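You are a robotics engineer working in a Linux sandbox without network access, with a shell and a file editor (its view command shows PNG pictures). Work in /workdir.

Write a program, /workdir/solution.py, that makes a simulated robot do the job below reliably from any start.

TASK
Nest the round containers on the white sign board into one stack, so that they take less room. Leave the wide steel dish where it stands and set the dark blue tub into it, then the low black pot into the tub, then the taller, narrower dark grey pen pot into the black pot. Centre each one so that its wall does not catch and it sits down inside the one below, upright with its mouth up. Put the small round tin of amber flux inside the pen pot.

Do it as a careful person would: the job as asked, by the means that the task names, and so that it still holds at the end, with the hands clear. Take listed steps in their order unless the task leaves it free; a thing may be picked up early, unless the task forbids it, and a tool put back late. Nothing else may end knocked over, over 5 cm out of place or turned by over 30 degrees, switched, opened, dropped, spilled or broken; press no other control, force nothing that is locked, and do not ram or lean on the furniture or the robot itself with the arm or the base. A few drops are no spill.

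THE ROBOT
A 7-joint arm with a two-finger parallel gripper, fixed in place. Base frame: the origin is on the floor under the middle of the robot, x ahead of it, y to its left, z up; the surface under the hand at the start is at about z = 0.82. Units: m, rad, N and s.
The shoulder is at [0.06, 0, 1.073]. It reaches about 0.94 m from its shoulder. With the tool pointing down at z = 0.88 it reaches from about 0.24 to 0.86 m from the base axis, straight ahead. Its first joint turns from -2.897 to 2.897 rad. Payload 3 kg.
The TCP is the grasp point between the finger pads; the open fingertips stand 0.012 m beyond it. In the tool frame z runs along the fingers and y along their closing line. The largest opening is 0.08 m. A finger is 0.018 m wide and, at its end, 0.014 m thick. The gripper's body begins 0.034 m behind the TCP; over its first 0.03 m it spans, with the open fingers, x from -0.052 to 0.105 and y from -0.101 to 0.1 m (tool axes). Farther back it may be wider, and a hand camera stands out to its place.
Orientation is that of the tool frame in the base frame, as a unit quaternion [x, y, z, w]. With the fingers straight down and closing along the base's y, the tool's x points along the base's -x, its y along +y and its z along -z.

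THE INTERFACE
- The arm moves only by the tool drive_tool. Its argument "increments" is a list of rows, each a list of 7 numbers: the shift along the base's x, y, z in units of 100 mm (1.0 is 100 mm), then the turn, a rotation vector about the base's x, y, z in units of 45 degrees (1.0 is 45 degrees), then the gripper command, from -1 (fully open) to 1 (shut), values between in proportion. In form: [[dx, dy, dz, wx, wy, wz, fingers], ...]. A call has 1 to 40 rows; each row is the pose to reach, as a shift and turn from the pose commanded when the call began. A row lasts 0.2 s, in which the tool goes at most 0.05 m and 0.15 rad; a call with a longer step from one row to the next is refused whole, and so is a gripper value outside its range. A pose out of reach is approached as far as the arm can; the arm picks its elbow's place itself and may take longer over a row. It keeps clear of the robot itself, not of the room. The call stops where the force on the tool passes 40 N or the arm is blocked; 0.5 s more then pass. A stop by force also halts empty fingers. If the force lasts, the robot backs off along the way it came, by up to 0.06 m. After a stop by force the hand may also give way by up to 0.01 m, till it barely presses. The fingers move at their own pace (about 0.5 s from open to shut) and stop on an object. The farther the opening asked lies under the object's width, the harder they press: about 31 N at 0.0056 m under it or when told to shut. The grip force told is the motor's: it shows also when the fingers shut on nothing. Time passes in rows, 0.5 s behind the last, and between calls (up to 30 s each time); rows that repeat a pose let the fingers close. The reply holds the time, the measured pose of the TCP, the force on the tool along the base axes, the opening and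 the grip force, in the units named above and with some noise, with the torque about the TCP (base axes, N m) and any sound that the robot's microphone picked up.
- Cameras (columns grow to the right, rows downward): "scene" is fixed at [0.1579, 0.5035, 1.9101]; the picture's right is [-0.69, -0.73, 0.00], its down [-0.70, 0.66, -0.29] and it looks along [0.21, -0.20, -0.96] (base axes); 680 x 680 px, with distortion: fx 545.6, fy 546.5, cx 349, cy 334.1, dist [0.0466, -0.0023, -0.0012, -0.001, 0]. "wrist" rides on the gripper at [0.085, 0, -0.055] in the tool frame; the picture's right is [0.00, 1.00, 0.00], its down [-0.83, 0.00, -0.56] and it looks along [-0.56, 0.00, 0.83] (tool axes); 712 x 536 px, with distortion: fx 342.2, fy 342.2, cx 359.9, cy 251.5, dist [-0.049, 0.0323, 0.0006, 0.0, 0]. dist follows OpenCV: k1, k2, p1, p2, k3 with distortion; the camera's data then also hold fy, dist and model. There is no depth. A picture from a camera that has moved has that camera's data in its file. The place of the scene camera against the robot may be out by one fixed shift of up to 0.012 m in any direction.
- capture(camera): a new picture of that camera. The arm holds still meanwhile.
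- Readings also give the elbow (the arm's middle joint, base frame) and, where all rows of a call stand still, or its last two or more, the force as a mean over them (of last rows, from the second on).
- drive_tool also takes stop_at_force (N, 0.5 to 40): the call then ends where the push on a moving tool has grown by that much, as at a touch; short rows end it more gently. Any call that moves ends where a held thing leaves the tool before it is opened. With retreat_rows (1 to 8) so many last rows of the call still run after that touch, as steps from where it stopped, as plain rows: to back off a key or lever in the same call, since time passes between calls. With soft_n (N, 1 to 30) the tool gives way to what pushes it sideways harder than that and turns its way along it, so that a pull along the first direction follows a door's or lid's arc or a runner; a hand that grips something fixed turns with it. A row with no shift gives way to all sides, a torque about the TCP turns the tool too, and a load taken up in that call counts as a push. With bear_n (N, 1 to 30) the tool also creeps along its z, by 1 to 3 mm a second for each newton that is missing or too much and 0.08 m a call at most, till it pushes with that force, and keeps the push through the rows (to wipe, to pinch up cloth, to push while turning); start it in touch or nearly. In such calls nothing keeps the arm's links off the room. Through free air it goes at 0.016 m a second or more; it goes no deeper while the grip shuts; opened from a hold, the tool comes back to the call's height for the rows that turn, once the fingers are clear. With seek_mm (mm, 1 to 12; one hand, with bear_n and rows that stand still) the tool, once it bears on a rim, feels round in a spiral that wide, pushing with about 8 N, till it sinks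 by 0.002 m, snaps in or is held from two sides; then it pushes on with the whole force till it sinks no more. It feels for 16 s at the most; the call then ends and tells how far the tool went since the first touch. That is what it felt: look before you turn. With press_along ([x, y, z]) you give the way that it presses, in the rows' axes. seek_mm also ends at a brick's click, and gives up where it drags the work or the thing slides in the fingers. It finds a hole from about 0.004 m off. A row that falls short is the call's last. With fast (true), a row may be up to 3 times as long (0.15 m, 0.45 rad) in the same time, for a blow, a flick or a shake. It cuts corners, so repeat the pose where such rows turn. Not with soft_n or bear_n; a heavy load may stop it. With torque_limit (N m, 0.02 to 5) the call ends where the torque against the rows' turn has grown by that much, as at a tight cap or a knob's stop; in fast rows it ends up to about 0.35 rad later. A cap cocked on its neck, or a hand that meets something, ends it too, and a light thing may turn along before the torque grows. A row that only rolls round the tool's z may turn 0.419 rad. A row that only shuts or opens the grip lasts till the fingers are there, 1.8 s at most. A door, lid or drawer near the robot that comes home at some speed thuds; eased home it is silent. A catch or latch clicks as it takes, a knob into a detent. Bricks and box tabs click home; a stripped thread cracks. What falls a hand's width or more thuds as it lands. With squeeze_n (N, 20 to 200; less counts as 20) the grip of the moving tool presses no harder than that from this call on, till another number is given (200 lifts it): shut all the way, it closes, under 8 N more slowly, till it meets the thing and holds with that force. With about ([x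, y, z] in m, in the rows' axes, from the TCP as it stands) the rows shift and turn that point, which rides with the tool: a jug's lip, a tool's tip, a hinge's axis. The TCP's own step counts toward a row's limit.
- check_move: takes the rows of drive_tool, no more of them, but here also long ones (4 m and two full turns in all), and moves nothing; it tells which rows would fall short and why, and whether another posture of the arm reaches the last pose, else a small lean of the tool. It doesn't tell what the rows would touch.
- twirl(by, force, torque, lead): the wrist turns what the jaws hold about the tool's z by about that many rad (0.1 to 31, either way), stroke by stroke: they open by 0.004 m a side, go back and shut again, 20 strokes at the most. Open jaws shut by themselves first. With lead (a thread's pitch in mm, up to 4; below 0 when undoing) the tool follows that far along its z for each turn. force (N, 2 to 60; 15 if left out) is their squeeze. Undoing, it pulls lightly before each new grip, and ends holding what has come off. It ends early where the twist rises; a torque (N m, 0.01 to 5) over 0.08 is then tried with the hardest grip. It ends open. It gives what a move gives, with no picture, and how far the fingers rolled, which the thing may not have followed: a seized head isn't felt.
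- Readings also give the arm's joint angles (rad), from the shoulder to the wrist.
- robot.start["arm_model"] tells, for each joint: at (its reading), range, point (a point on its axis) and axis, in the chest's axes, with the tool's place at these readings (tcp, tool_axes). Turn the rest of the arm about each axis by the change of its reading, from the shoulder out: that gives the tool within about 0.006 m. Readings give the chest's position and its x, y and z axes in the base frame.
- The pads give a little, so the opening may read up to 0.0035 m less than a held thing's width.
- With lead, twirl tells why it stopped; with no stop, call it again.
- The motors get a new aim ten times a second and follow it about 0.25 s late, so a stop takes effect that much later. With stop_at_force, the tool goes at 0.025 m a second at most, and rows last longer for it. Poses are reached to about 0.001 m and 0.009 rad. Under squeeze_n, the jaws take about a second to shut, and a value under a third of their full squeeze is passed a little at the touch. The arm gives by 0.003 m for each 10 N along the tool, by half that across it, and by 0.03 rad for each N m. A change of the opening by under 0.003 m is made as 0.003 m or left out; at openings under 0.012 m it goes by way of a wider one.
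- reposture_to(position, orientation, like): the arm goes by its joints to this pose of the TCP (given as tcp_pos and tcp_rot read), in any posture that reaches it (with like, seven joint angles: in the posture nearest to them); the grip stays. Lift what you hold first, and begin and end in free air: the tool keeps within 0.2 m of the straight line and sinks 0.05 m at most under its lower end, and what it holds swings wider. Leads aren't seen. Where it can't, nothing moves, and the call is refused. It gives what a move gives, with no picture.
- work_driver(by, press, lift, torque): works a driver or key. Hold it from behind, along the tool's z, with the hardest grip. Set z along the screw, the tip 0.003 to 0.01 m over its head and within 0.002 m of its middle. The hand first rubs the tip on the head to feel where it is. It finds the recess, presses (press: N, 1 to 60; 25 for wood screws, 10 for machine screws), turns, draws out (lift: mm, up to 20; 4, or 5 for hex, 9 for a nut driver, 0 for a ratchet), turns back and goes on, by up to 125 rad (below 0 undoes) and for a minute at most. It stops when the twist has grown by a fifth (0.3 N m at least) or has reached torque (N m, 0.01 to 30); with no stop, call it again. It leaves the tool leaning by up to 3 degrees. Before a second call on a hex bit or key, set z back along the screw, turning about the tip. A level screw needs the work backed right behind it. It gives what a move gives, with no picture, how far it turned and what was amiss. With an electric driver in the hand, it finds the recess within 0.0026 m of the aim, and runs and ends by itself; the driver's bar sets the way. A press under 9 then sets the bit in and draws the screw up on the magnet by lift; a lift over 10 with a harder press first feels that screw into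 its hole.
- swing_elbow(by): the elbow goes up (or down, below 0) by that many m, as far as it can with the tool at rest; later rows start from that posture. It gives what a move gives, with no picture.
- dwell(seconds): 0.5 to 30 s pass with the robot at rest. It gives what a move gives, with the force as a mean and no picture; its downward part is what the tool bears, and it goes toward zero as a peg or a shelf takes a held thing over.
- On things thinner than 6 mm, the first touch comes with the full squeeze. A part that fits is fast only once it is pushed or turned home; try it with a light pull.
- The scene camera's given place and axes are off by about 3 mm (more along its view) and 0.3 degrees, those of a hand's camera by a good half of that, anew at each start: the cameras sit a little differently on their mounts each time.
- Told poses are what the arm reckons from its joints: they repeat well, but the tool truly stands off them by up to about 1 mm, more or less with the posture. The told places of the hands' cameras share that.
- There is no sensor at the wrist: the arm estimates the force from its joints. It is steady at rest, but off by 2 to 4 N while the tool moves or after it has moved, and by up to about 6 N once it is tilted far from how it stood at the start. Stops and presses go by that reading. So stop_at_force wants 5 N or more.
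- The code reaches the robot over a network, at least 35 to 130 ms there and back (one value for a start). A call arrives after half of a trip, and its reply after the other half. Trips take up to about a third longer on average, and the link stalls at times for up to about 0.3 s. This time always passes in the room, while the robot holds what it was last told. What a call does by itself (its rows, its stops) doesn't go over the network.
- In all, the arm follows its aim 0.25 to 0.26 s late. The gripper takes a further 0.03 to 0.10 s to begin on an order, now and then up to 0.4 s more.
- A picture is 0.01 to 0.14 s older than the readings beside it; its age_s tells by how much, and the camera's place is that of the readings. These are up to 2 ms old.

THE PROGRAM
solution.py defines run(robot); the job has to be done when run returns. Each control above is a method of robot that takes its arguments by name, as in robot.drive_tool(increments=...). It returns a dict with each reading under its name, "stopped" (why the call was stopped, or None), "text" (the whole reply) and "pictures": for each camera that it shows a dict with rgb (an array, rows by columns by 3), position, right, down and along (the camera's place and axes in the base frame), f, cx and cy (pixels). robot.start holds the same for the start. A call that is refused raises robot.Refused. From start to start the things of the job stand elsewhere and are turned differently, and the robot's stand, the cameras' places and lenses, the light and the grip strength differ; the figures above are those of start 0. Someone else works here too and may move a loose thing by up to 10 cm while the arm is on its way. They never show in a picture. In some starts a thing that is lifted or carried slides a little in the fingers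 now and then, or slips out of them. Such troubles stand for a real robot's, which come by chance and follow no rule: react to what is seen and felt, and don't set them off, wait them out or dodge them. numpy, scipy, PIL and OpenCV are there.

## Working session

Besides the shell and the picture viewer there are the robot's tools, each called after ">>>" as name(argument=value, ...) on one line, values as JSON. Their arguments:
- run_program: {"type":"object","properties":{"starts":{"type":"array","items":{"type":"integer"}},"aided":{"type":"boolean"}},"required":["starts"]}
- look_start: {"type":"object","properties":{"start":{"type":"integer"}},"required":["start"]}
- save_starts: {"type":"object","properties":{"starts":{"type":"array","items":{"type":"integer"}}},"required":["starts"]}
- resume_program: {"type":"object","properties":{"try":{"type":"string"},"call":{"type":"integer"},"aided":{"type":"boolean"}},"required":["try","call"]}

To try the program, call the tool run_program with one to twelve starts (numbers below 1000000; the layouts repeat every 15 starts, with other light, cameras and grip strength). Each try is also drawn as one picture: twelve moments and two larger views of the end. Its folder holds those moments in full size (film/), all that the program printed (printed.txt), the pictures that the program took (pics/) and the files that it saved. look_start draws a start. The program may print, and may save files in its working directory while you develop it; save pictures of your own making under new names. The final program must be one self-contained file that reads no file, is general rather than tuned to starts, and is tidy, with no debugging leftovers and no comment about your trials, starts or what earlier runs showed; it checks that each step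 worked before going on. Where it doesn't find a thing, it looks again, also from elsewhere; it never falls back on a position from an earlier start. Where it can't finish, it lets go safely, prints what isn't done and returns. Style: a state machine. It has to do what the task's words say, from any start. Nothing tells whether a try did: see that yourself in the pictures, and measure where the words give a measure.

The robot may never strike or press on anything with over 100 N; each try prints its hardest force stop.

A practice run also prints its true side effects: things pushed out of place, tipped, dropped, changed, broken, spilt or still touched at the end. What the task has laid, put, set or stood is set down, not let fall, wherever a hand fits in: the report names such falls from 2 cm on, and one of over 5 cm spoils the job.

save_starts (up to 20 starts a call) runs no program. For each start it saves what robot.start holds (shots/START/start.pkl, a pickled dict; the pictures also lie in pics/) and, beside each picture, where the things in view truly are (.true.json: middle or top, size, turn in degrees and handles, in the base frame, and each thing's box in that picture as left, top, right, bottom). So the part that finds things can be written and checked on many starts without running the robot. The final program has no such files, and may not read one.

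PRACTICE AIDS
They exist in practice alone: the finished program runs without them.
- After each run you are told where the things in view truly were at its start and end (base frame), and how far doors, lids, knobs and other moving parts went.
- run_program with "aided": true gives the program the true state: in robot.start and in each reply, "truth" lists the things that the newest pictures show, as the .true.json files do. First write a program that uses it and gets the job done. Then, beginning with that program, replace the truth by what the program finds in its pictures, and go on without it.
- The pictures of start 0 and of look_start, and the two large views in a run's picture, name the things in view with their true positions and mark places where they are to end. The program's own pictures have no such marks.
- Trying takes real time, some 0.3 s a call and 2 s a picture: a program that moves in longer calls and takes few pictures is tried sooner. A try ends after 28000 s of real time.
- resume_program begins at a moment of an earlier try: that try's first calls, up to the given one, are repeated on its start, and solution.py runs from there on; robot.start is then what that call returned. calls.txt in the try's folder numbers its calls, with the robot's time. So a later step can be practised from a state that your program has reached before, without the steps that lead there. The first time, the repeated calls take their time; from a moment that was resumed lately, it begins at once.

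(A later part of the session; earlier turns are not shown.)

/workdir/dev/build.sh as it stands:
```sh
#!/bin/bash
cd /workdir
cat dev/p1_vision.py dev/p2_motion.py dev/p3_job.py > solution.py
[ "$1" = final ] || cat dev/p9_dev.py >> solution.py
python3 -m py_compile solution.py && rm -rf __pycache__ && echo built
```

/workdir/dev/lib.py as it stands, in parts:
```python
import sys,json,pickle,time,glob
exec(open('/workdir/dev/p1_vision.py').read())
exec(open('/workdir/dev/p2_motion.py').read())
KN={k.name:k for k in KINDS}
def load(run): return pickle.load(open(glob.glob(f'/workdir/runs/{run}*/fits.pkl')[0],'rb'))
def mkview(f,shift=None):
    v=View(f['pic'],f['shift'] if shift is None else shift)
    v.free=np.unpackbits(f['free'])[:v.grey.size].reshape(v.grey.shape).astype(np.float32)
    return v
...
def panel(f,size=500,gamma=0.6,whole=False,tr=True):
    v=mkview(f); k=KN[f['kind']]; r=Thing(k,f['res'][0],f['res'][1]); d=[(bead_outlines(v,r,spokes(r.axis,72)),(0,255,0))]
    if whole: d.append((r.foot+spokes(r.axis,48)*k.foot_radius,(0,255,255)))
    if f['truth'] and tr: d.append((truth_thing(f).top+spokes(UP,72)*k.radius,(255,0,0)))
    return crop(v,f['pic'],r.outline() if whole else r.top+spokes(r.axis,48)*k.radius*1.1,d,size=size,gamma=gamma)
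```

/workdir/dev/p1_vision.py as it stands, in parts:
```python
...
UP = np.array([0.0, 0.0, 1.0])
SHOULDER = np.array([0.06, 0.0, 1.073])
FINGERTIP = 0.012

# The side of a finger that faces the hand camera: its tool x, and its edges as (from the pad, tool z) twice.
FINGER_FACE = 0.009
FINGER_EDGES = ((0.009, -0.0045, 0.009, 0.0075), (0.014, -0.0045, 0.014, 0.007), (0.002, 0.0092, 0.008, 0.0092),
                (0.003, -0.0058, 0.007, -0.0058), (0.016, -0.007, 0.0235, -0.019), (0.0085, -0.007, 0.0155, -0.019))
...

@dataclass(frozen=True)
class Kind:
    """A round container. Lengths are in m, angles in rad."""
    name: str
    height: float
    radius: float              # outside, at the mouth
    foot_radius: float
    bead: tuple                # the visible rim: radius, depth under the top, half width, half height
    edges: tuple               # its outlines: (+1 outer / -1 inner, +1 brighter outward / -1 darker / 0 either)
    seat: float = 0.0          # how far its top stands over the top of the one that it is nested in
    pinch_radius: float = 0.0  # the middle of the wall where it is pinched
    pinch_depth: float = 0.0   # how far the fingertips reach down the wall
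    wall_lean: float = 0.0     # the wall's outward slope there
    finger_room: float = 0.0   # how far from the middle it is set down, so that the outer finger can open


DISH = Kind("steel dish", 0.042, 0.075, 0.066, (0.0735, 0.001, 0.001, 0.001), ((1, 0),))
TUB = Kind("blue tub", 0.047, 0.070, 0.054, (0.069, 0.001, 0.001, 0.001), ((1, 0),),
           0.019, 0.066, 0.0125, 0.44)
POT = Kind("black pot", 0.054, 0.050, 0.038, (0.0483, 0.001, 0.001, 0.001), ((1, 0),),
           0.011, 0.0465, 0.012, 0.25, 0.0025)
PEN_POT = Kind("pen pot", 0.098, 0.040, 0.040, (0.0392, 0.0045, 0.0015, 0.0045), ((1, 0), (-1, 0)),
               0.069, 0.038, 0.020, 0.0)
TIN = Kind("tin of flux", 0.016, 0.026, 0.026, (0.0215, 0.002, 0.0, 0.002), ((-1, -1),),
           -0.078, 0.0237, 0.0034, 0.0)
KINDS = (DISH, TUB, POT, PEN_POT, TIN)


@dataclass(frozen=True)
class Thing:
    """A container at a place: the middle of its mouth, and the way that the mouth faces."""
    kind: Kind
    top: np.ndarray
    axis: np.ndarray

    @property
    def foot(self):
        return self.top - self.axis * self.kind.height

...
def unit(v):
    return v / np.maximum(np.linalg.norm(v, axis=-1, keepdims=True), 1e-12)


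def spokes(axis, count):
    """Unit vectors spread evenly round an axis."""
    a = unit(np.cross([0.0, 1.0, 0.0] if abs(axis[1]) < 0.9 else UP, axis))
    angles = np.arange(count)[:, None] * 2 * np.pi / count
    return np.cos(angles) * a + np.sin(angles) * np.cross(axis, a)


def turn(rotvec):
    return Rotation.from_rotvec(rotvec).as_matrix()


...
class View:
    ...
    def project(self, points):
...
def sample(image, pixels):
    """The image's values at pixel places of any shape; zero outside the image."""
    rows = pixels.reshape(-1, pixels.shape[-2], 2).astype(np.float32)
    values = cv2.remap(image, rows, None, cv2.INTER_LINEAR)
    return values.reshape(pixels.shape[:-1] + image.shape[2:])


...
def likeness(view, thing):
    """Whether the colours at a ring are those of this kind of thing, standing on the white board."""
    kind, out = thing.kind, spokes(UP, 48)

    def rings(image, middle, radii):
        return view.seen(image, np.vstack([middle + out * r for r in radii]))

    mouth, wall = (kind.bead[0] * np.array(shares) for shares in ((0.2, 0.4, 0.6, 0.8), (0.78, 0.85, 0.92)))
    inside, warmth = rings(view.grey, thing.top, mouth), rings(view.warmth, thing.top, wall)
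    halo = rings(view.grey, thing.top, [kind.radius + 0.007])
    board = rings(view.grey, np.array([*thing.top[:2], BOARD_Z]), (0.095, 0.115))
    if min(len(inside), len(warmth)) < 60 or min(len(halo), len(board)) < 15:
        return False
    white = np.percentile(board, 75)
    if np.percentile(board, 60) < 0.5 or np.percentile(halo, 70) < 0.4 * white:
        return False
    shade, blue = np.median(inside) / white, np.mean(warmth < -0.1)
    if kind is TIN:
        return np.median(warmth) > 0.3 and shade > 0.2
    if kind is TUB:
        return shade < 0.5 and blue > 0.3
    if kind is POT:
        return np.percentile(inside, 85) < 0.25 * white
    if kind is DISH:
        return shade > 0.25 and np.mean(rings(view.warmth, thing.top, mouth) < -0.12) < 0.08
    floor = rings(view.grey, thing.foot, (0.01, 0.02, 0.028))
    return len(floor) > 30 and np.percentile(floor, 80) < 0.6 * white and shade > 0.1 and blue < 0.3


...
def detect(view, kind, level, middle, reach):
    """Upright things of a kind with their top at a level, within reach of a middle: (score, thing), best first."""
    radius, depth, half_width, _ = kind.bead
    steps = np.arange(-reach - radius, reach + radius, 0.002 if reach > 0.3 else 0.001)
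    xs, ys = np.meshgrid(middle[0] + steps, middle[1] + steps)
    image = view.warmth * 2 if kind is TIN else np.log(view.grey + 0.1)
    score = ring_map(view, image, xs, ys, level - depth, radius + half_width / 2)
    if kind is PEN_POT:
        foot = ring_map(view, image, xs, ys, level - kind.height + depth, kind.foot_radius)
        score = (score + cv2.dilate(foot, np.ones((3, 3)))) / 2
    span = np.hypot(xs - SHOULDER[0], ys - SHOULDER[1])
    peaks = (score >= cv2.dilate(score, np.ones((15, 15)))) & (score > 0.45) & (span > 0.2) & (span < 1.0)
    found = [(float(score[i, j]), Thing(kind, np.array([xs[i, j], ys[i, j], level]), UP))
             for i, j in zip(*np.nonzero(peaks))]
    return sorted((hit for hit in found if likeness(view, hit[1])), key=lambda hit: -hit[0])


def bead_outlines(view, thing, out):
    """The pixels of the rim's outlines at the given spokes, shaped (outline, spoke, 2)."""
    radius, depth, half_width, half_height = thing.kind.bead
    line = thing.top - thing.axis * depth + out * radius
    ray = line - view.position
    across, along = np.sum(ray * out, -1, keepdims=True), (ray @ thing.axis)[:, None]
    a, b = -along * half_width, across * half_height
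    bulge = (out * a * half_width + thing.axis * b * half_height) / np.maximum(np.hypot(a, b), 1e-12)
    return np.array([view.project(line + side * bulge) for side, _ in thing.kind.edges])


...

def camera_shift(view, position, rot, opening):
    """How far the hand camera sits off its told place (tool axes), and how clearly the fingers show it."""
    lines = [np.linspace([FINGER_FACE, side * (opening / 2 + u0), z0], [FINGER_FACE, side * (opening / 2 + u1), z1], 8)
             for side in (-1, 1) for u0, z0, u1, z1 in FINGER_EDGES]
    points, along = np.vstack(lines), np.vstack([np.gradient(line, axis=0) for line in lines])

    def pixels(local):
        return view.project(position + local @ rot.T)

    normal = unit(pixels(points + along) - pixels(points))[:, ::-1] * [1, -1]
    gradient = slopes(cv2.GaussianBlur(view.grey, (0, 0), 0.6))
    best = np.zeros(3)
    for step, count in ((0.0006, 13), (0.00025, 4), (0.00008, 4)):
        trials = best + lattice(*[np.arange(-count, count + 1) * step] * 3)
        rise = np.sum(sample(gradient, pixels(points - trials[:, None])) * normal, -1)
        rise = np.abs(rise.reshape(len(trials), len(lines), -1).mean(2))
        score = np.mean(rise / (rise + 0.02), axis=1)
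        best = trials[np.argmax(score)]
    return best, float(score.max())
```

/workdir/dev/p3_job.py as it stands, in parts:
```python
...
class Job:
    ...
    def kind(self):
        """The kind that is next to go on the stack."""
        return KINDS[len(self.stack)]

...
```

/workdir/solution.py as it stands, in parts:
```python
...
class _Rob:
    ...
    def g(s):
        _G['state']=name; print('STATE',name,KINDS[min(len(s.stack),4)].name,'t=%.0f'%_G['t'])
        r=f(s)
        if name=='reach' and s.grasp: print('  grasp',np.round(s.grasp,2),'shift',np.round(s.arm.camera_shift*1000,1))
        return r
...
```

View /workdir/pics/cal1.png

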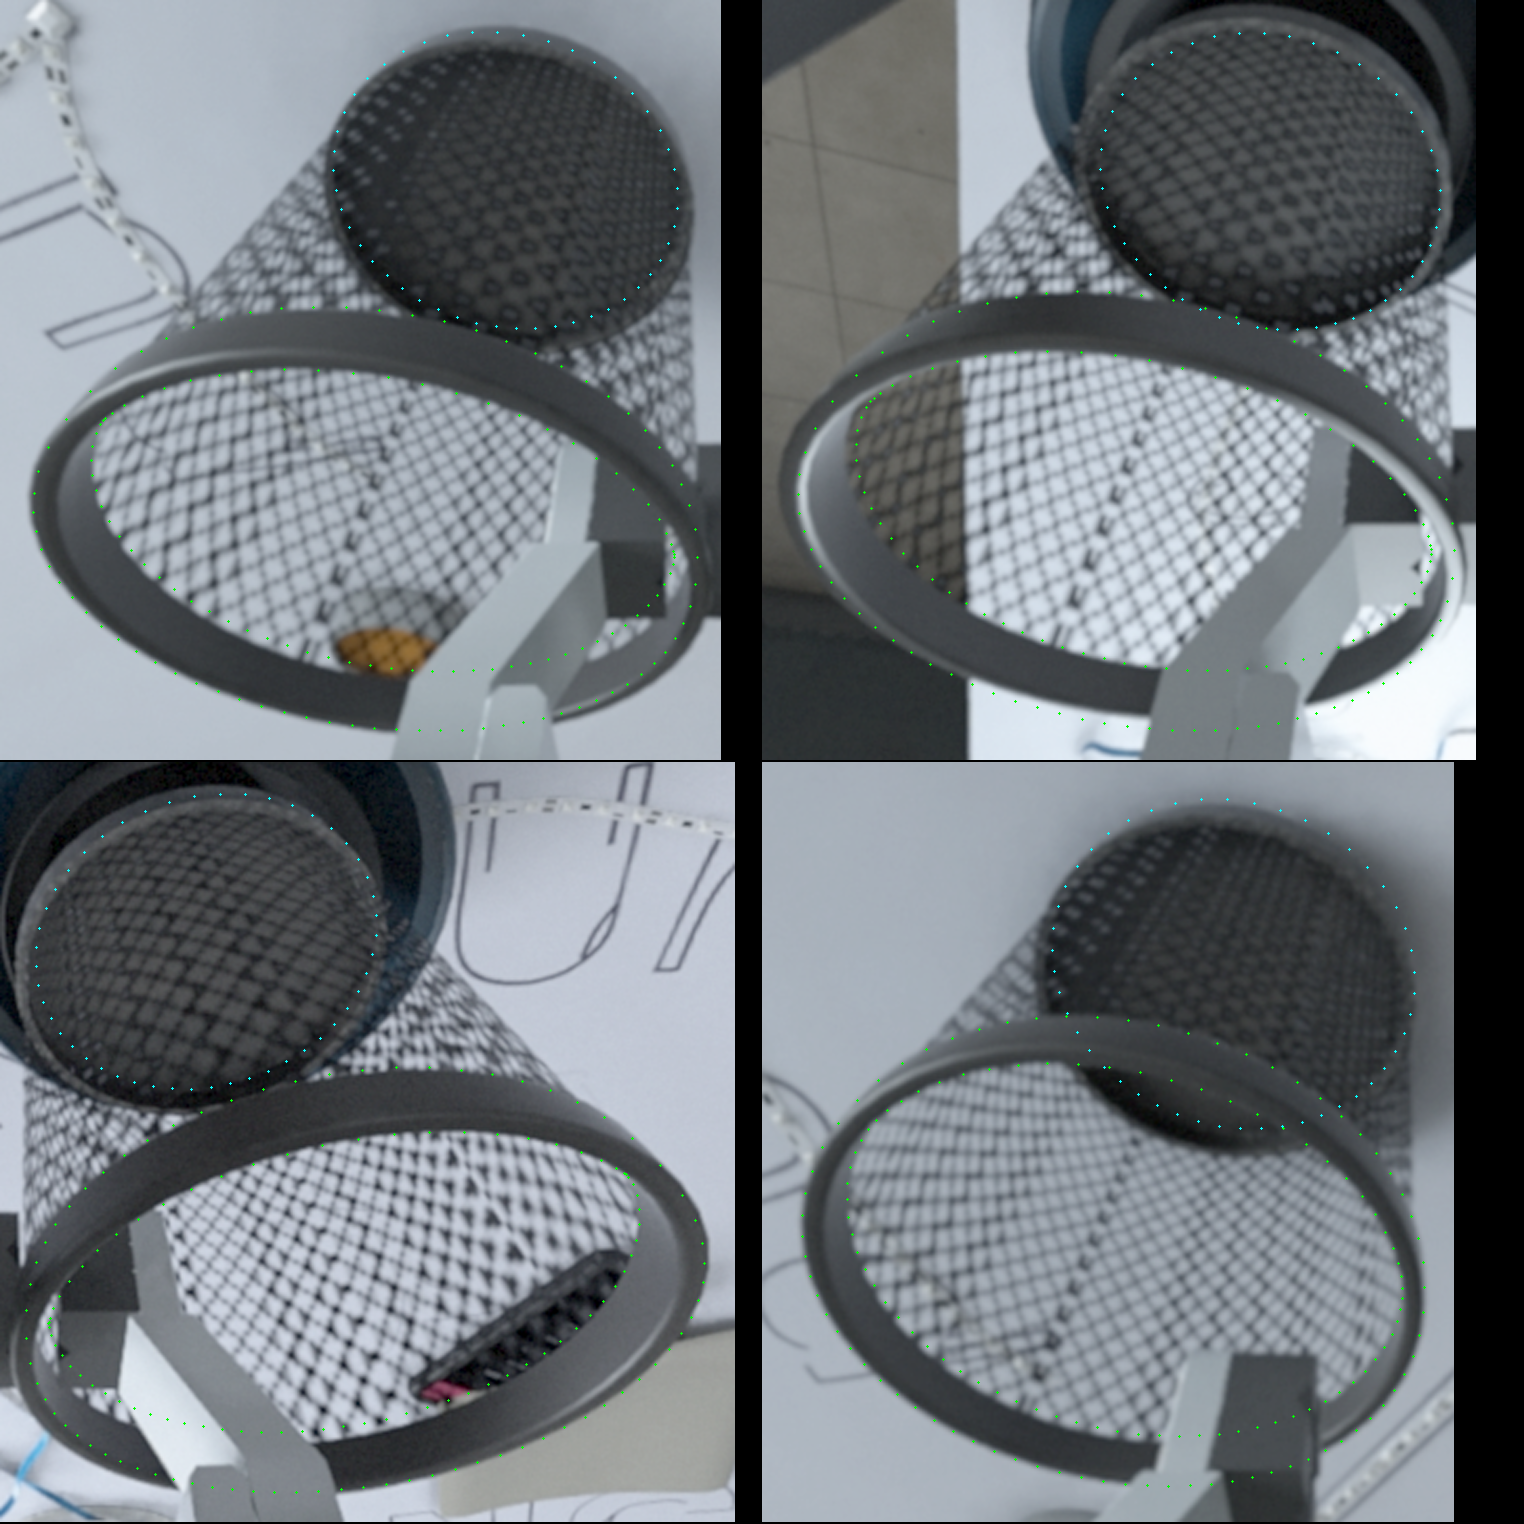

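View /workdir/pics/cal2.png

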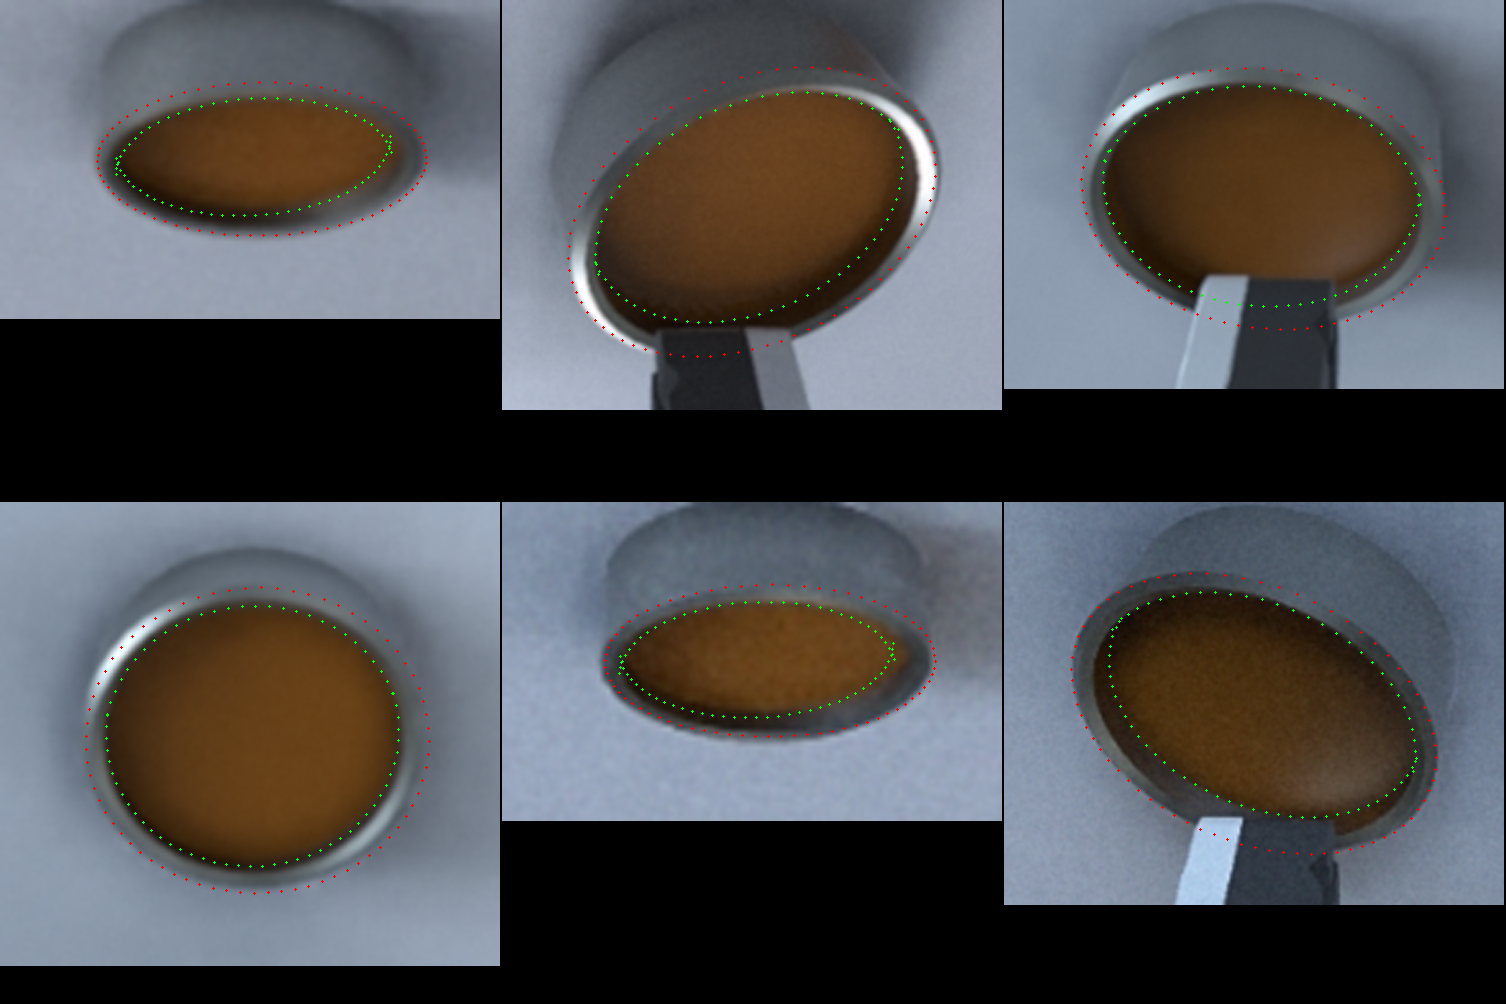

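```bash
cd /workdir && python3 - <<'EOF'
p='dev/p1_vision.py'; s=open(p).read()
a=s.index("@dataclass(frozen=True)\nclass Kind:"); b=s.index("@dataclass(frozen=True)\nclass Thing:")
s=s[:a]+'''@dataclass(frozen=True)
class Edge:
    """A round edge that shows in pictures. Its far and its near side lie at these depths under the top."""
    radius: float
    far: float
    near: float
    amber: bool = False        # it shows by its colour, not by its brightness


@dataclass(frozen=True)
class Kind:
    """A round container. Lengths are in m, angles in rad."""
    name: str
    height: float
    radius: float              # outside, at the mouth
    foot_radius: float
    edges: tuple
    seat: float = 0.0          # how far its top stands over the top of the one that it is nested in
    pinch_radius: float = 0.0  # the middle of the wall where it is pinched
    pinch_depth: float = 0.0   # how far the fingertips reach down the wall
    wall_lean: float = 0.0     # the wall's outward slope there
    finger_room: float = 0.0   # how far from the middle it is set down, so that the outer finger can open


DISH = Kind("steel dish", 0.042, 0.075, 0.066, (Edge(0.0745, 0.0005, 0.0015),))
TUB = Kind("blue tub", 0.047, 0.070, 0.054, (Edge(0.07, 0.0005, 0.0015),),
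           0.019, 0.066, 0.0125, 0.44)
POT = Kind("black pot", 0.054, 0.050, 0.038, (Edge(0.0493, 0.0005, 0.0015),),
           0.011, 0.0465, 0.012, 0.25, 0.0025)
PEN_POT = Kind("pen pot", 0.098, 0.040, 0.040,
               (Edge(0.04, 0.0005, 0.0075), Edge(0.0372, 0.0075, 0.0005), Edge(0.04, 0.09, 0.098)),
               0.069, 0.038, 0.020, 0.0)
TIN = Kind("tin of flux", 0.016, 0.026, 0.026, (Edge(0.023, 0.003, 0.001, True), Edge(0.0258, 0.0005, 0.0155)),
           -0.078, 0.0237, 0.0034, 0.0)
KINDS = (DISH, TUB, POT, PEN_POT, TIN)


'''+s[b:]
s=s.replace("mouth, wall = (kind.bead[0] * np.array(shares) for shares in ((0.2, 0.4, 0.6, 0.8), (0.78, 0.85, 0.92)))",
 "mouth, wall = (kind.edges[0].radius * np.array(shares) for shares in ((0.2, 0.4, 0.6, 0.78), (0.75, 0.82, 0.89)))")
s=s.replace("""    radius, depth, half_width, _ = kind.bead
    steps = np.arange(-reach - radius, reach + radius, 0.002 if reach > 0.3 else 0.001)
""","""    rim = kind.edges[0]
    depth = (rim.far + rim.near) / 2
    steps = np.arange(-reach - kind.radius, reach + kind.radius, 0.002 if reach > 0.3 else 0.001)
""")
s=s.replace("level - depth, radius + half_width / 2)","level - depth, rim.radius - 0.0007)")
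s=s.replace("image = view.warmth * 2 if kind is TIN else","image = view.warmth * 2 if rim.amber else")
a=s.index("def bead_outlines"); b=s.index("def camera_shift")
s=s[:a]+'''def edge_pixels(view, thing, out):
    """Where the thing's edges show at the given spokes, and their outward normals, each shaped (edge, spoke, 2)."""
    far_side = np.sum((thing.top + out * thing.kind.radius - view.position) * out, -1, keepdims=True) > 0
    points = np.array([thing.top + out * edge.radius - thing.axis * np.where(far_side, edge.far, edge.near)
                       for edge in thing.kind.edges])
    pixels = view.project(points)
    normals = unit(view.project(points + 1e-4 * np.cross(thing.axis, out)) - pixels)[..., ::-1] * [1, -1]
    return pixels, normals * np.sign(np.sum(normals * (pixels - pixels.mean(1, keepdims=True))))


def edge_scans(view, thing, out):
    """The picture's slope along the normal of each piece of edge, and how clear its peaks are, from 0 to 1."""
    pixels, normals = edge_pixels(view, thing, out)
    scans = pixels[:, :, None] + normals[:, :, None] * OFFSETS[:, None]
    pieces = (-1, SPOKES_PER_PIECE, len(OFFSETS))
    rises, peaks = [], []
    for edge, scan in zip(thing.kind.edges, scans):
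        profile = sample(view.warmth if edge.amber else view.grey, scan).reshape(pieces).mean(1)
        free = cv2.erode(sample(view.free, scan).reshape(pieces).min(1), np.ones((1, 7))) > 0.99
        rise = np.gradient(cv2.GaussianBlur(profile, (9, 1), 1.2), OFFSETS, axis=1)
        rise = (np.maximum(-rise, 0) if edge.amber else np.abs(rise)) * free
        faint = 0.03 if edge.amber else 0.004 + 0.04 * cv2.blur(profile, (17, 1))
        rises.append(rise)
        peaks.append(((rise > np.roll(rise, 1, 1)) & (rise >= np.roll(rise, -1, 1))) * rise / (rise + faint))
    return np.vstack(rises), np.vstack(peaks).astype(np.float32)


def nearest_edges(view, thing, out):
    """For each piece of edge, the offset of the nearest clear edge in the picture, and how far to trust it."""
    rise, peaks = edge_scans(view, thing, out)
    weight = peaks * np.exp(-0.5 * (OFFSETS / 1.5) ** 2)
    rows, at = np.arange(len(weight)), np.clip(weight.argmax(1), 1, len(OFFSETS) - 2)
    before, peak, after = (rise[rows, at + k] for k in (-1, 0, 1))
    offset = OFFSETS[at] + 0.25 * np.clip((after - before) / np.maximum(2 * peak - before - after, 1e-9), -1, 1)
    return offset, np.where(weight[rows, at] > 0.12, peaks[rows, at], 0)


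def fit_rim(view, guess, pivot, spread):
    """Fit a thing's round edges to the picture.

    The guess may be off by a shift and by a tilt about the pivot; spread gives the usual size of
    each (x, y, z, tilt). Returns the fitted thing and the share of its visible edges that were found.
    """
    spread = np.array([*spread, spread[-1]], float)
    tilt_axes = spokes(guess.axis, 4)[:2]
    first_spokes = spokes(guess.axis, 72 * SPOKES_PER_PIECE)

    def posed(x):
        rot = turn((x[3:] * spread[3:]) @ tilt_axes)
        thing = Thing(guess.kind, pivot + rot @ (guess.top - pivot) + x[:3] * spread[:3], rot @ guess.axis)
        return thing, first_spokes @ rot.T

    def linearised(x):
        """The middles of the pieces of edge, and how each unknown moves them along their normals."""
        thing, out = posed(x)
        out = out[SPOKES_PER_PIECE // 2::SPOKES_PER_PIECE]
        pixels, normals = (a.reshape(-1, 2) for a in edge_pixels(view, thing, out))
        moves = []
        for step in np.eye(5) * 0.02:
            thing, out = posed(x + step)
            moved = edge_pixels(view, thing, out[SPOKES_PER_PIECE // 2::SPOKES_PER_PIECE])[0].reshape(-1, 2)
            moves.append(np.sum((moved - pixels) * normals, -1) / 0.02)
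        return pixels, np.array(moves)

    x, cloud = np.zeros(5), np.vstack([np.zeros(5), np.random.default_rng(0).normal(size=(20000, 5))])
    for size, blur in ((1.3, 2.5), (0.5, 1.6), (0.15, 1.0)):
        peaks = edge_scans(view, *posed(x))[1]
        near = np.max([np.roll(peaks, k, 1) * np.exp(-0.5 * (k * 0.5 / blur) ** 2) for k in range(-12, 13)], axis=0)
        index = np.rint((size * cloud @ linearised(x)[1] - OFFSETS[0]) * 2).astype(int).clip(0, len(OFFSETS) - 1)
        votes = near[np.arange(len(near)), index].sum(1)
        x = x + size * cloud[np.argmax(votes - 0.15 * np.sum((x + size * cloud) ** 2, 1))]

    for _ in range(3):
        offset, trust = nearest_edges(view, *posed(x))
        pixels, moves = linearised(x)
        step = least_squares(lambda d: np.r_[np.arcsinh((d @ moves - offset) / 0.4) * trust, PRIOR * (x + d)], np.zeros(5)).x
        x = x + step
    found = (trust > 0.25) & (np.abs(step @ moves - offset) < 1.0)
    visible = sample(view.free, pixels[None]) > 0.99
    return posed(x)[0], float(found.sum() / max(visible.sum(), visible.size / 4))


'''+s[b:]
s=s.replace("FINGERTIP = 0.012\n","FINGERTIP = 0.012\nOFFSETS = np.arange(-60, 60.1, 0.5)   # pixels across an edge, at which it is looked for\nSPOKES_PER_PIECE = 5\nPRIOR = 1.0\n")
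s=s.replace("""    far_side = np.sum((thing.top + out * thing.kind.radius - view.position) * out, -1, keepdims=True) > 0
    points = np.array([thing.top + out * edge.radius - thing.axis * np.where(far_side, edge.far, edge.near)
                       for edge in thing.kind.edges])
""","""    beyond = (out @ (thing.top - view.position))[:, None]
    points = np.array([thing.top + out * edge.radius - thing.axis * np.where(beyond > -edge.radius, edge.far, edge.near)
                       for edge in thing.kind.edges])
""")
open(p,'w').write(s)
p='dev/lib.py'; s=open(p).read()
s=s.replace("bead_outlines(v,r,spokes(r.axis,72))","edge_pixels(v,r,spokes(r.axis,72))[0]")
s=s.replace("    if whole: d.append((r.foot+spokes(r.axis,48)*k.foot_radius,(0,255,255)))\n","")
open(p,'w').write(s)
EOF
cat > dev/t_fit.py <<'EOF'
exec(open('/workdir/dev/lib.py').read())
np.set_printoptions(precision=1,suppress=True,linewidth=200)
def dataset(runs,per=2):
    D=[]
    for d in sorted(sum([glob.glob(f'/workdir/runs/{r}*/fits.pkl') for r in runs],[])):
        cnt={}
        for i,f in enumerate(pickle.load(open(d,'rb'))):
            key=(f['kind'],f['state']); cnt[key]=cnt.get(key,0)+1
            if f['truth'] and cnt[key]<=per:
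                f['id']=d.split('/')[3]+'#%d'%i; D.append(f)
    return D
def refit(f,k=None):
    k=k or KN[f['kind']]; v=mkview(f)
    th,s=fit_rim(v,Thing(k,*f['guess']),f['pivot'],f['spread'])
    return v,th,s
def report(D,kinds=None,worst=2):
    G={}
    for f in D:
        v,th,s=refit(f,kinds and kinds[f['kind']]); t=f['truth']
        e=((th.top+th.foot)/2-t['centre'])*1000
        held=np.allclose(f['pivot'],f['reading']['tcp_pos'])
        G.setdefault((f['kind'],f['state'],'held' if held else ''),[]).append((np.hypot(*e[:2]),e[2],np.degrees(th.tilt)-t['tilt'],s,f['id']))
        f['res']=(th.top,th.axis,s)
    for key in sorted(G):
        a=np.array([g[:4] for g in G[key]]); w=max(G[key])
        print('%-28s n=%2d xy %.1f/%.1f z %+.1f±%.1f tilt %+.1f/%.1f sup %.2f/%.2f %s'%(' '.join(key),len(a),np.median(a[:,0]),a[:,0].max(),a[:,1].mean(),a[:,1].std(),a[:,2].mean(),abs(a[:,2]).max(),np.median(a[:,3]),a[:,3].min(),w[4]))
if __name__=='__main__':
    t0=time.time(); D=dataset(sys.argv[1:]); report(D); print(time.time()-t0)
EOF
python3 dev/t_fit.py 012
```

```text
black pot align              n= 4 xy 1.5/1.8 z +1.4±0.4 tilt +1.0/2.3 sup 0.78/0.70 012_start2#18
black pot align held         n= 4 xy 0.5/0.9 z -0.5±0.6 tilt +0.3/1.0 sup 0.91/0.87 012_start0#10
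black pot check              n= 4 xy 1.3/1.7 z +0.9±0.3 tilt +1.2/2.2 sup 0.83/0.71 012_start8#12
black pot lift held          n= 4 xy 0.9/1.2 z -0.6±0.4 tilt +0.1/0.4 sup 0.94/0.92 012_start1#12
black pot reach              n= 4 xy 0.8/0.9 z +0.1±0.9 tilt +0.2/0.4 sup 0.98/0.97 012_start1#11
black pot sight              n= 4 xy 0.8/1.1 z -0.3±0.5 tilt +0.3/0.4 sup 0.99/0.99 012_start1#10
blue tub align               n= 4 xy 0.9/1.0 z +0.4±0.7 tilt +0.2/0.8 sup 0.91/0.90 012_start8#11
blue tub align held          n= 4 xy 1.8/3.6 z +0.6±0.7 tilt -0.1/0.2 sup 0.82/0.75 012_start8#4
blue tub check               n= 4 xy 0.7/0.8 z +0.2±0.5 tilt +0.2/0.7 sup 0.94/0.90 012_start1#9
blue tub lift held           n= 5 xy 2.4/3.2 z +1.6±0.2 tilt +0.0/0.4 sup 0.70/0.65 012_start0#3
blue tub reach               n= 5 xy 1.0/3.0 z +0.3±0.6 tilt +0.3/1.1 sup 0.87/0.87 012_start8#2
blue tub sight               n= 5 xy 0.6/1.1 z +0.4±0.5 tilt +0.3/0.7 sup 1.00/0.97 012_start0#1
pen pot align held           n= 5 xy 1.5/3.2 z +0.3±0.9 tilt -0.3/1.3 sup 0.62/0.53 012_start0#17
pen pot check                n= 3 xy 1.0/4.3 z +2.6±0.8 tilt +0.6/1.1 sup 0.79/0.70 012_start0#19
pen pot lift held            n= 6 xy 1.3/2.4 z +1.2±0.8 tilt +0.6/1.0 sup 0.59/0.55 012_start2#16
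pen pot reach                n= 4 xy 0.8/1.6 z +1.7±0.3 tilt +0.3/0.9 sup 0.62/0.55 012_start1#17
pen pot sight                n= 4 xy 0.7/1.1 z +2.7±0.3 tilt +0.6/1.0 sup 0.82/0.80 012_start1#16
steel dish align             n= 4 xy 0.4/0.7 z +0.4±0.5 tilt +0.3/0.8 sup 0.90/0.85 012_start2#5
steel dish sight_dish        n= 4 xy 0.6/0.8 z -0.0±0.5 tilt +0.2/1.0 sup 0.90/0.86 012_start8#0
tin of flux reach            n= 6 xy 2.5/6.0 z +2.4±3.4 tilt +0.8/1.1 sup 0.57/0.36 012_start2#21
tin of flux sight            n= 6 xy 2.3/5.0 z -1.0±1.1 tilt +1.5/1.7 sup 0.66/0.60 012_start0#22
20.371365070343018
```

```bash
cd /workdir && cat > dev/t_bundle.py <<'EOF'
__name__='x'
exec(open('/workdir/dev/t_fit.py').read())
import scipy.sparse as sp, scipy.sparse.linalg as sla
D=dataset(sys.argv[1:],1)
runs=sorted({f['id'].split('#')[0] for f in D})
P={k.name:np.array([[e.radius,e.far,e.near] for e in k.edges]) for k in KINDS}; P0={k:v.copy() for k,v in P.items()}
def kind(n,p): return replace(KN[n],edges=tuple(Edge(*r,e.amber) for r,e in zip(p,KN[n].edges)))
off={};n=0
for k in P: off[k]=n; n+=P[k].size
oc=n; n+=3; orun=n; n+=3*len(runs); ov=n; n+=5*len(D)
X=np.zeros(n)
for f in D:
    v,th,s=refit(f); f['v']=v; f['p0']=v.position.copy(); f['R']=Rotation.from_quat(f['reading']['tcp_rot']).as_matrix()
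    f['level']=f['truth']['tilt']==0; f['ax']=UP if f['level'] else th.axis; f['c']=np.array(f['truth']['centre']); f['run']=runs.index(f['id'].split('#')[0]); f['pic']=None
    f['dc']=(th.top+th.foot)/2-f['c']
for i,f in enumerate(D):
    if 'tin' not in f['kind']: X[ov+5*i:ov+5*i+3]=f['dc']
def state(f,i,X,cnt):
    p=P0[f['kind']]+X[off[f['kind']]:off[f['kind']]+P0[f['kind']].size].reshape(-1,3); k=kind(f['kind'],p)
    f['v'].position=f['p0']+f['R']@(X[oc:oc+3]+X[orun+3*f['run']:orun+3*f['run']+3])
    x=X[ov+5*i:ov+5*i+5]; rot=turn([x[3],x[4],0]); ax=rot@f['ax']
    out=spokes(f['ax'],360)@rot.T
    return f['v'],Thing(k,f['c']+x[:3]+ax*k.height/2,ax),(out if cnt==360 else out[2::5])
for it in range(12):
    H=np.zeros((n,n)); g=np.zeros(n); sups={}
    for i,f in enumerate(D):
        o,tr=nearest_edges(*state(f,i,X,360))
        px,nm=(a.reshape(-1,2) for a in edge_pixels(*state(f,i,X,72)))
        idx=np.r_[off[f['kind']]+np.arange(P0[f['kind']].size),oc+np.arange(3),orun+3*f['run']+np.arange(3),ov+5*i+np.arange(5)]
        J=[]
        for j in idx:
            Y=X.copy(); Y[j]+=1e-5
            J.append(np.sum((edge_pixels(*state(f,i,Y,72))[0].reshape(-1,2)-px)*nm,-1)/1e-5)
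        J=np.clip(np.array(J).T,-2e4,2e4); w=tr**2/(1+(o/(1.5 if it<5 else 0.8))**2)/1.0**2
        H[np.ix_(idx,idx)]+=J.T@(J*w[:,None]); g[idx]+=J.T@(w*o)
        vis=sample(f['v'].free,px[None])[0]>0.99
        sups.setdefault(f['kind'],[]).append((((tr>.25)&(abs(o)<1)).reshape(-1,72).sum(1))/np.maximum(vis.reshape(-1,72).sum(1),1))
    sg=np.r_[np.full(oc,0.003),np.full(3,0.002),np.full(3*len(runs),0.0005),np.concatenate([[5e-4]*3+[0.004 if f['level'] else 0.05]*2 for f in D])]
    X+=np.linalg.solve(H+np.diag(sg**-2),g-X*sg**-2)
np.set_printoptions(precision=2)
for k in P: print(k,((P0[k].ravel()+X[off[k]:off[k]+P0[k].size])*1000).reshape(-1,3).round(1).tolist(),np.mean(sups[k],0))
print('common cam',X[oc:oc+3]*1000,'run std',X[orun:ov].reshape(-1,3).std(0)*1000,'view std',X[ov:].reshape(-1,5)[:,:3].std(0)*1000)
EOF
time python3 dev/t_bundle.py 012
```

```text
steel dish [[74.4, -0.2, -0.3]] [0.88]
blue tub [[69.4, -1.0, -1.6]] [0.9]
black pot [[49.5, 0.9, 1.0]] [0.91]
pen pot [[40.5, -0.1, 6.1], [37.8, 6.5, -0.0], [40.7, 87.4, 95.7]] [0.86 0.85 0.77]
tin of flux [[22.6, 2.2, -0.2], [25.9, -0.2, 15.8]] [0.72 0.81]
common cam [-0.03  0.18 -0.1 ] run std [0.24 0.42 0.33] view std [0.45 0.35 0.38]
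real	0m25.019s
user	0m35.204s
sys	0m2.616s
```

```bash
cd /workdir && python3 - <<'EOF'
p='dev/p1_vision.py'; s=open(p).read()
s=s.replace("Edge(0.0745, 0.0005, 0.0015)","Edge(0.0744, 0.0, 0.0)").replace("Edge(0.07, 0.0005, 0.0015)","Edge(0.0694, -0.001, -0.0015)").replace("Edge(0.0493, 0.0005, 0.0015)","Edge(0.0495, 0.001, 0.001)")
s=s.replace("Edge(0.04, 0.0005, 0.0075), Edge(0.0372, 0.0075, 0.0005), Edge(0.04, 0.09, 0.098)","Edge(0.0405, 0.0, 0.0061), Edge(0.0378, 0.0065, 0.0), Edge(0.0407, 0.0874, 0.0957)")
s=s.replace("Edge(0.023, 0.003, 0.001, True), Edge(0.0258, 0.0005, 0.0155)","Edge(0.0226, 0.0022, 0.0, True), Edge(0.0259, 0.0, 0.0158)")
open(p,'w').write(s)
EOF
python3 dev/t_fit.py 012 > /tmp/o1 & (sed 's/^PRIOR = 1.0/PRIOR = 2.5/' dev/p1_vision.py > /tmp/p1b.py; sed 's#/workdir/dev/p1_vision.py#/tmp/p1b.py#' dev/lib.py > /tmp/libb.py; sed 's#/workdir/dev/lib.py#/tmp/libb.py#' dev/t_fit.py > /tmp/tb.py; python3 /tmp/tb.py 012 > /tmp/o2); wait; paste <(cut -c1-88 /tmp/o1) <(cut -c34-90 /tmp/o2)
```

```text
black pot align              n= 4 xy 1.3/1.6 z +1.2±0.3 tilt +0.9/2.3 sup 0.81/0.70 012_	 xy 1.5/1.7 z +1.3±0.1 tilt +1.1/2.6 sup 0.79/0.68 012_st
black pot align held         n= 4 xy 1.0/1.4 z -0.5±0.5 tilt +0.1/0.5 sup 0.93/0.88 012_	 xy 0.9/1.2 z -0.4±0.7 tilt +0.1/0.4 sup 0.90/0.85 012_st
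black pot check              n= 4 xy 1.5/1.9 z +0.8±0.3 tilt +1.1/2.2 sup 0.83/0.69 012_	 xy 1.4/1.9 z +0.8±0.3 tilt +1.0/1.9 sup 0.83/0.71 012_st
black pot lift held          n= 4 xy 1.0/1.5 z -0.5±0.5 tilt -0.2/0.5 sup 0.95/0.94 012_	 xy 0.8/1.4 z -0.5±0.5 tilt -0.3/0.6 sup 0.95/0.94 012_st
black pot reach              n= 4 xy 0.5/0.9 z +0.0±0.9 tilt +0.3/0.5 sup 0.98/0.98 012_	 xy 0.5/0.9 z +0.0±0.9 tilt +0.3/0.4 sup 0.98/0.98 012_st
black pot sight              n= 4 xy 0.7/0.8 z -0.4±0.5 tilt +0.3/0.4 sup 0.99/0.99 012_	 xy 0.7/0.8 z -0.4±0.4 tilt +0.2/0.3 sup 0.99/0.99 012_st
blue tub align               n= 4 xy 0.9/2.0 z -0.1±0.6 tilt +0.4/1.1 sup 0.88/0.86 012_	 xy 1.1/1.7 z +0.1±0.7 tilt +0.2/0.7 sup 0.85/0.71 012_st
blue tub align held          n= 4 xy 2.0/2.2 z -0.7±0.7 tilt -0.2/0.6 sup 0.77/0.70 012_	 xy 2.1/2.2 z -0.6±1.0 tilt -0.3/0.6 sup 0.71/0.69 012_st
blue tub check               n= 4 xy 0.6/0.9 z -0.1±0.5 tilt +0.3/0.8 sup 0.92/0.90 012_	 xy 0.6/0.9 z -0.1±0.5 tilt +0.3/0.8 sup 0.92/0.90 012_st
blue tub lift held           n= 5 xy 1.5/4.9 z -0.2±0.9 tilt -0.4/1.0 sup 0.74/0.57 012_	 xy 1.5/4.6 z -0.1±0.9 tilt -0.4/0.8 sup 0.72/0.54 012_st
blue tub reach               n= 5 xy 1.0/1.8 z -0.3±0.7 tilt -0.1/0.5 sup 0.90/0.74 012_	 xy 0.9/1.7 z -0.2±0.7 tilt -0.1/0.6 sup 0.90/0.73 012_st
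blue tub sight               n= 5 xy 1.1/1.3 z +0.1±0.5 tilt +0.2/0.6 sup 1.00/0.97 012_	 xy 1.1/1.3 z +0.0±0.5 tilt +0.2/0.6 sup 1.00/0.97 012_st
pen pot align held           n= 5 xy 0.9/1.1 z +0.0±0.4 tilt -0.1/0.6 sup 0.82/0.68 012_	 xy 0.8/1.1 z -0.0±0.4 tilt -0.1/0.6 sup 0.82/0.67 012_st
pen pot check                n= 3 xy 0.7/3.7 z +0.4±1.1 tilt +0.1/1.3 sup 0.81/0.64 012_	 xy 0.7/3.6 z +0.4±1.0 tilt +0.1/1.2 sup 0.80/0.63 012_st
pen pot lift held            n= 6 xy 1.0/5.2 z +0.1±0.5 tilt +0.8/2.9 sup 0.80/0.55 012_	 xy 1.0/5.1 z +0.2±0.5 tilt +0.8/2.9 sup 0.80/0.56 012_st
pen pot reach                n= 4 xy 0.7/1.0 z +0.1±0.3 tilt +0.0/0.3 sup 0.84/0.82 012_	 xy 0.7/1.0 z +0.1±0.3 tilt +0.0/0.3 sup 0.83/0.81 012_st
pen pot sight                n= 4 xy 0.8/1.0 z +0.2±0.3 tilt +0.3/0.5 sup 0.84/0.82 012_	 xy 0.8/0.9 z +0.2±0.3 tilt +0.3/0.5 sup 0.85/0.83 012_st
steel dish align             n= 4 xy 0.3/0.7 z -0.1±0.5 tilt +0.3/1.0 sup 0.88/0.79 012_	 xy 0.6/0.7 z +0.2±0.4 tilt +0.2/0.8 sup 0.79/0.64 012_st
steel dish sight_dish        n= 4 xy 0.5/0.7 z -0.3±0.5 tilt +0.3/1.0 sup 0.88/0.85 012_	 xy 0.5/0.7 z -0.3±0.6 tilt +0.1/1.1 sup 0.90/0.86 012_st
tin of flux reach            n= 6 xy 1.2/4.0 z +1.9±2.1 tilt +1.4/2.5 sup 0.69/0.44 012_	 xy 1.4/6.9 z +3.3±3.0 tilt +0.6/1.7 sup 0.62/0.33 012_st
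tin of flux sight            n= 6 xy 0.8/1.5 z +0.3±0.3 tilt +1.0/1.3 sup 0.83/0.81 012_	 xy 1.3/2.0 z -0.2±0.3 tilt +0.5/0.6 sup 0.84/0.78 012_st
34.013182163238525	
```

```bash
cd /workdir && dev/build.sh && cat > dev/sum.sh <<'EOF'
#!/bin/bash
# usage: sum.sh runprefix
for d in /workdir/runs/$1*; do echo "== $(basename $d): $(grep STATE $d/log.txt | awk '{printf "%s ", $2}' | sed 's/sight reach pinch lift carry align lower release check/OK/g')"; grep TEXT $d/log.txt | cut -c1-200 | head -4; grep STOP $d/log.txt | grep -v "changed by as much" | sed 's/.*STOP/  STOP/' | head -4; done
EOF
chmod +x dev/sum.sh
```

```text
built
```

>>> run_program(starts=[0,1,2,3,4,5], aided=true)

```text
start 0: the program ran to its end; ended at 170 s after 112 calls; force stops 0; side effects: none; picture: runs/013_start0/film.png
truly, at the start (base frame, m): blue plastic tub middle [0.636, 0.212, 0.843], turned -45.0 degrees; steel parts dish middle [0.426, 0.118, 0.842], turned 177.0 degrees; black scrap pot middle [0.728, 0.306, 0.847], turned -46.0 degrees; pen pot middle [0.146, 0.61, 0.869], turned -157.0 degrees; tin of rosin flux middle [0.442, 0.759, 0.828], turned 101.0 degrees; curled blue liner scrap middle [0.689, -0.045, 0.834], its own corners [[0.764, -0.073, 0.837], [0.689, -0.002, 0.829], [0.69, 0.002, 0.827], [0.76, -0.07, 0.837]], 66% lying open
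truly, at the end (base frame, m): blue plastic tub middle [0.425, 0.121, 0.859], turned -57.0 degrees; steel parts dish middle [0.426, 0.118, 0.842], turned 177.0 degrees; black scrap pot middle [0.421, 0.116, 0.866], turned -67.0 degrees; pen pot middle [0.421, 0.117, 0.912], turned 160.0 degrees; tin of rosin flux middle [0.421, 0.121, 0.875], turned 116.0 degrees; curled blue liner scrap middle [0.689, -0.045, 0.834], its own corners [[0.764, -0.073, 0.837], [0.689, -0.002, 0.829], [0.69, 0.002, 0.827], [0.76, -0.07, 0.837]], 66% lying open
truly, parts that move: black smartphone side button slides from 0 (shut) to 1 (open) mm: -0 at the start, -0 to -0 on the way, -0 at the end
Done: the tub, the black pot and the pen pot are nested in the dish, with the tin inside.

start 1: the program ran to its end; ended at 195 s after 136 calls; force stops 0; side effects: none; picture: runs/013_start1/film.png
truly, at the start (base frame, m): blue plastic tub middle [0.503, 0.056, 0.844], turned -167.0 degrees; steel parts dish middle [0.263, 0.293, 0.841], turned 151.0 degrees; black scrap pot middle [0.713, 0.382, 0.847], turned -154.0 degrees; pen pot middle [0.402, 0.411, 0.869], turned 109.0 degrees; tin of rosin flux middle [0.41, 0.774, 0.828], turned 89.0 degrees
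truly, at the end (base frame, m): 
truly, parts that move: black smartphone side button slides from 0 (shut) to 1 (open) mm: -0 at the start, -0 to -0 on the way, -0 at the end
Not done: the tin of flux wasn't found standing on the board. Still to be nested: tin of flux.

start 2: the program ran to its end; ended at 143 s after 97 calls; force stops 0; side effects: none; picture: runs/013_start2/film.png
truly, at the start (base frame, m): blue plastic tub middle [0.54, 0.106, 0.845], turned 46.0 degrees; steel parts dish middle [0.35, 0.228, 0.842], turned -156.0 degrees; black scrap pot middle [0.735, 0.389, 0.847], turned -34.0 degrees; pen pot middle [0.213, 0.536, 0.87], turned -170.0 degrees; tin of rosin flux middle [0.24, 0.704, 0.828], turned -59.0 degrees
truly, at the end (base frame, m): blue plastic tub middle [0.35, 0.226, 0.859], turned 82.0 degrees; steel parts dish middle [0.349, 0.228, 0.842], turned -155.0 degrees; black scrap pot middle [0.353, 0.227, 0.866], turned -4.0 degrees; pen pot middle [0.352, 0.228, 0.912], turned 123.0 degrees; tin of rosin flux middle [0.351, 0.23, 0.875], turned -118.0 degrees
truly, parts that move: black smartphone side button slides from 0 (shut) to 1 (open) mm: -0 at the start, -0 to -0 on the way, -0 at the end
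Done: the tub, the black pot and the pen pot are nested in the dish, with the tin inside.

start 3: the program ran to its end; ended at 147 s after 98 calls; force stops 0; side effects: none; picture: runs/013_start3/film.png
truly, at the start (base frame, m): blue plastic tub middle [0.53, 0.207, 0.843], turned -122.0 degrees; steel parts dish middle [0.334, 0.337, 0.841], turned -137.0 degrees; black scrap pot middle [0.761, 0.535, 0.847], turned -139.0 degrees; pen pot middle [0.207, 0.566, 0.87], turned -177.0 degrees; tin of rosin flux middle [0.414, 0.762, 0.828], turned -65.0 degrees; curled blue liner scrap middle [0.618, -0.046, 0.834], its own corners [[0.693, -0.073, 0.837], [0.618, -0.002, 0.829], [0.619, 0.002, 0.827], [0.689, -0.07, 0.837]], 66% lying open
truly, at the end (base frame, m): blue plastic tub middle [0.336, 0.335, 0.857], turned -90.0 degrees; steel parts dish middle [0.334, 0.337, 0.841], turned -137.0 degrees; black scrap pot middle [0.334, 0.331, 0.865], turned -44.0 degrees; pen pot middle [0.334, 0.333, 0.911], turned 156.0 degrees; tin of rosin flux middle [0.332, 0.338, 0.874], turned -20.0 degrees; black smartphone middle [0.506, 0.474, 0.825], turned -89.0 degrees; black smartphone side button middle [0.532, 0.437, 0.825], slid to -0.0 (shut 0.0, open 0.001)
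truly, parts that move: black smartphone side button slides from 0 (shut) to 1 (open) mm: -0 at the start, -0 to -0 on the way, -0 at the end
Done: the tub, the black pot and the pen pot are nested in the dish, with the tin inside.

start 4: the program ran to its end; ended at 197 s after 140 calls; force stops 0; side effects: none; picture: runs/013_start4/film.png
truly, at the start (base frame, m): blue plastic tub middle [0.616, 0.355, 0.844], turned 49.0 degrees; steel parts dish middle [0.324, 0.415, 0.842], turned 21.0 degrees; black scrap pot middle [0.51, 0.536, 0.847], turned 63.0 degrees; pen pot middle [0.138, 0.573, 0.869], turned 70.0 degrees; tin of rosin flux middle [-0.007, 0.865, 0.828], turned -101.0 degrees
truly, at the end (base frame, m): blue plastic tub middle [0.322, 0.416, 0.858], turned 73.0 degrees; steel parts dish middle [0.324, 0.415, 0.842], turned 22.0 degrees; black scrap pot middle [0.324, 0.415, 0.866], turned 70.0 degrees; pen pot middle [0.324, 0.415, 0.912], turned 43.0 degrees; tin of rosin flux middle [0.327, 0.413, 0.875], turned 33.0 degrees; black smartphone middle [0.323, 0.693, 0.825], turned -44.0 degrees
truly, parts that move: black smartphone side button slides from 0 (shut) to 1 (open) mm: -0 at the start, -0 to -0 on the way, -0 at the end
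Done: the tub, the black pot and the pen pot are nested in the dish, with the tin inside.

start 5: the program ran to its end; ended at 172 s after 119 calls; force stops 0; side effects: none; picture: runs/013_start5/film.png
truly, at the start (base frame, m): blue plastic tub middle [0.364, 0.326, 0.843], turned -101.0 degrees; steel parts dish middle [0.182, 0.5, 0.842], turned 76.0 degrees; black scrap pot middle [0.662, 0.585, 0.847], turned -140.0 degrees; pen pot middle [0.07, 0.695, 0.87], turned 96.0 degrees; tin of rosin flux middle [0.324, 0.767, 0.828], turned 71.0 degrees; black smartphone side button middle [0.461, 0.508, 0.825], slid to -0.0 (shut 0.0, open 0.001); black smartphone middle [0.436, 0.544, 0.825], turned -89.0 degrees
truly, at the end (base frame, m): blue plastic tub middle [0.185, 0.499, 0.858], turned -67.0 degrees; steel parts dish middle [0.182, 0.5, 0.842], turned 76.0 degrees; black scrap pot middle [0.184, 0.5, 0.866], turned -86.0 degrees; pen pot middle [0.184, 0.5, 0.912], turned 85.0 degrees; tin of rosin flux middle [0.18, 0.5, 0.875], turned 138.0 degrees; curled blue liner scrap middle [0.547, 0.025, 0.834], its own corners [[0.622, -0.002, 0.837], [0.547, 0.069, 0.829], [0.549, 0.073, 0.827], [0.618, 0.001, 0.837]], 66% lying open
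truly, parts that move: black smartphone side button slides from 0 (shut) to 1 (open) mm: -0 at the start, -0 to -0 on the way, -0 at the end
Not done: the tin of flux wasn't found standing on the board. Still to be nested: tin of flux.
```

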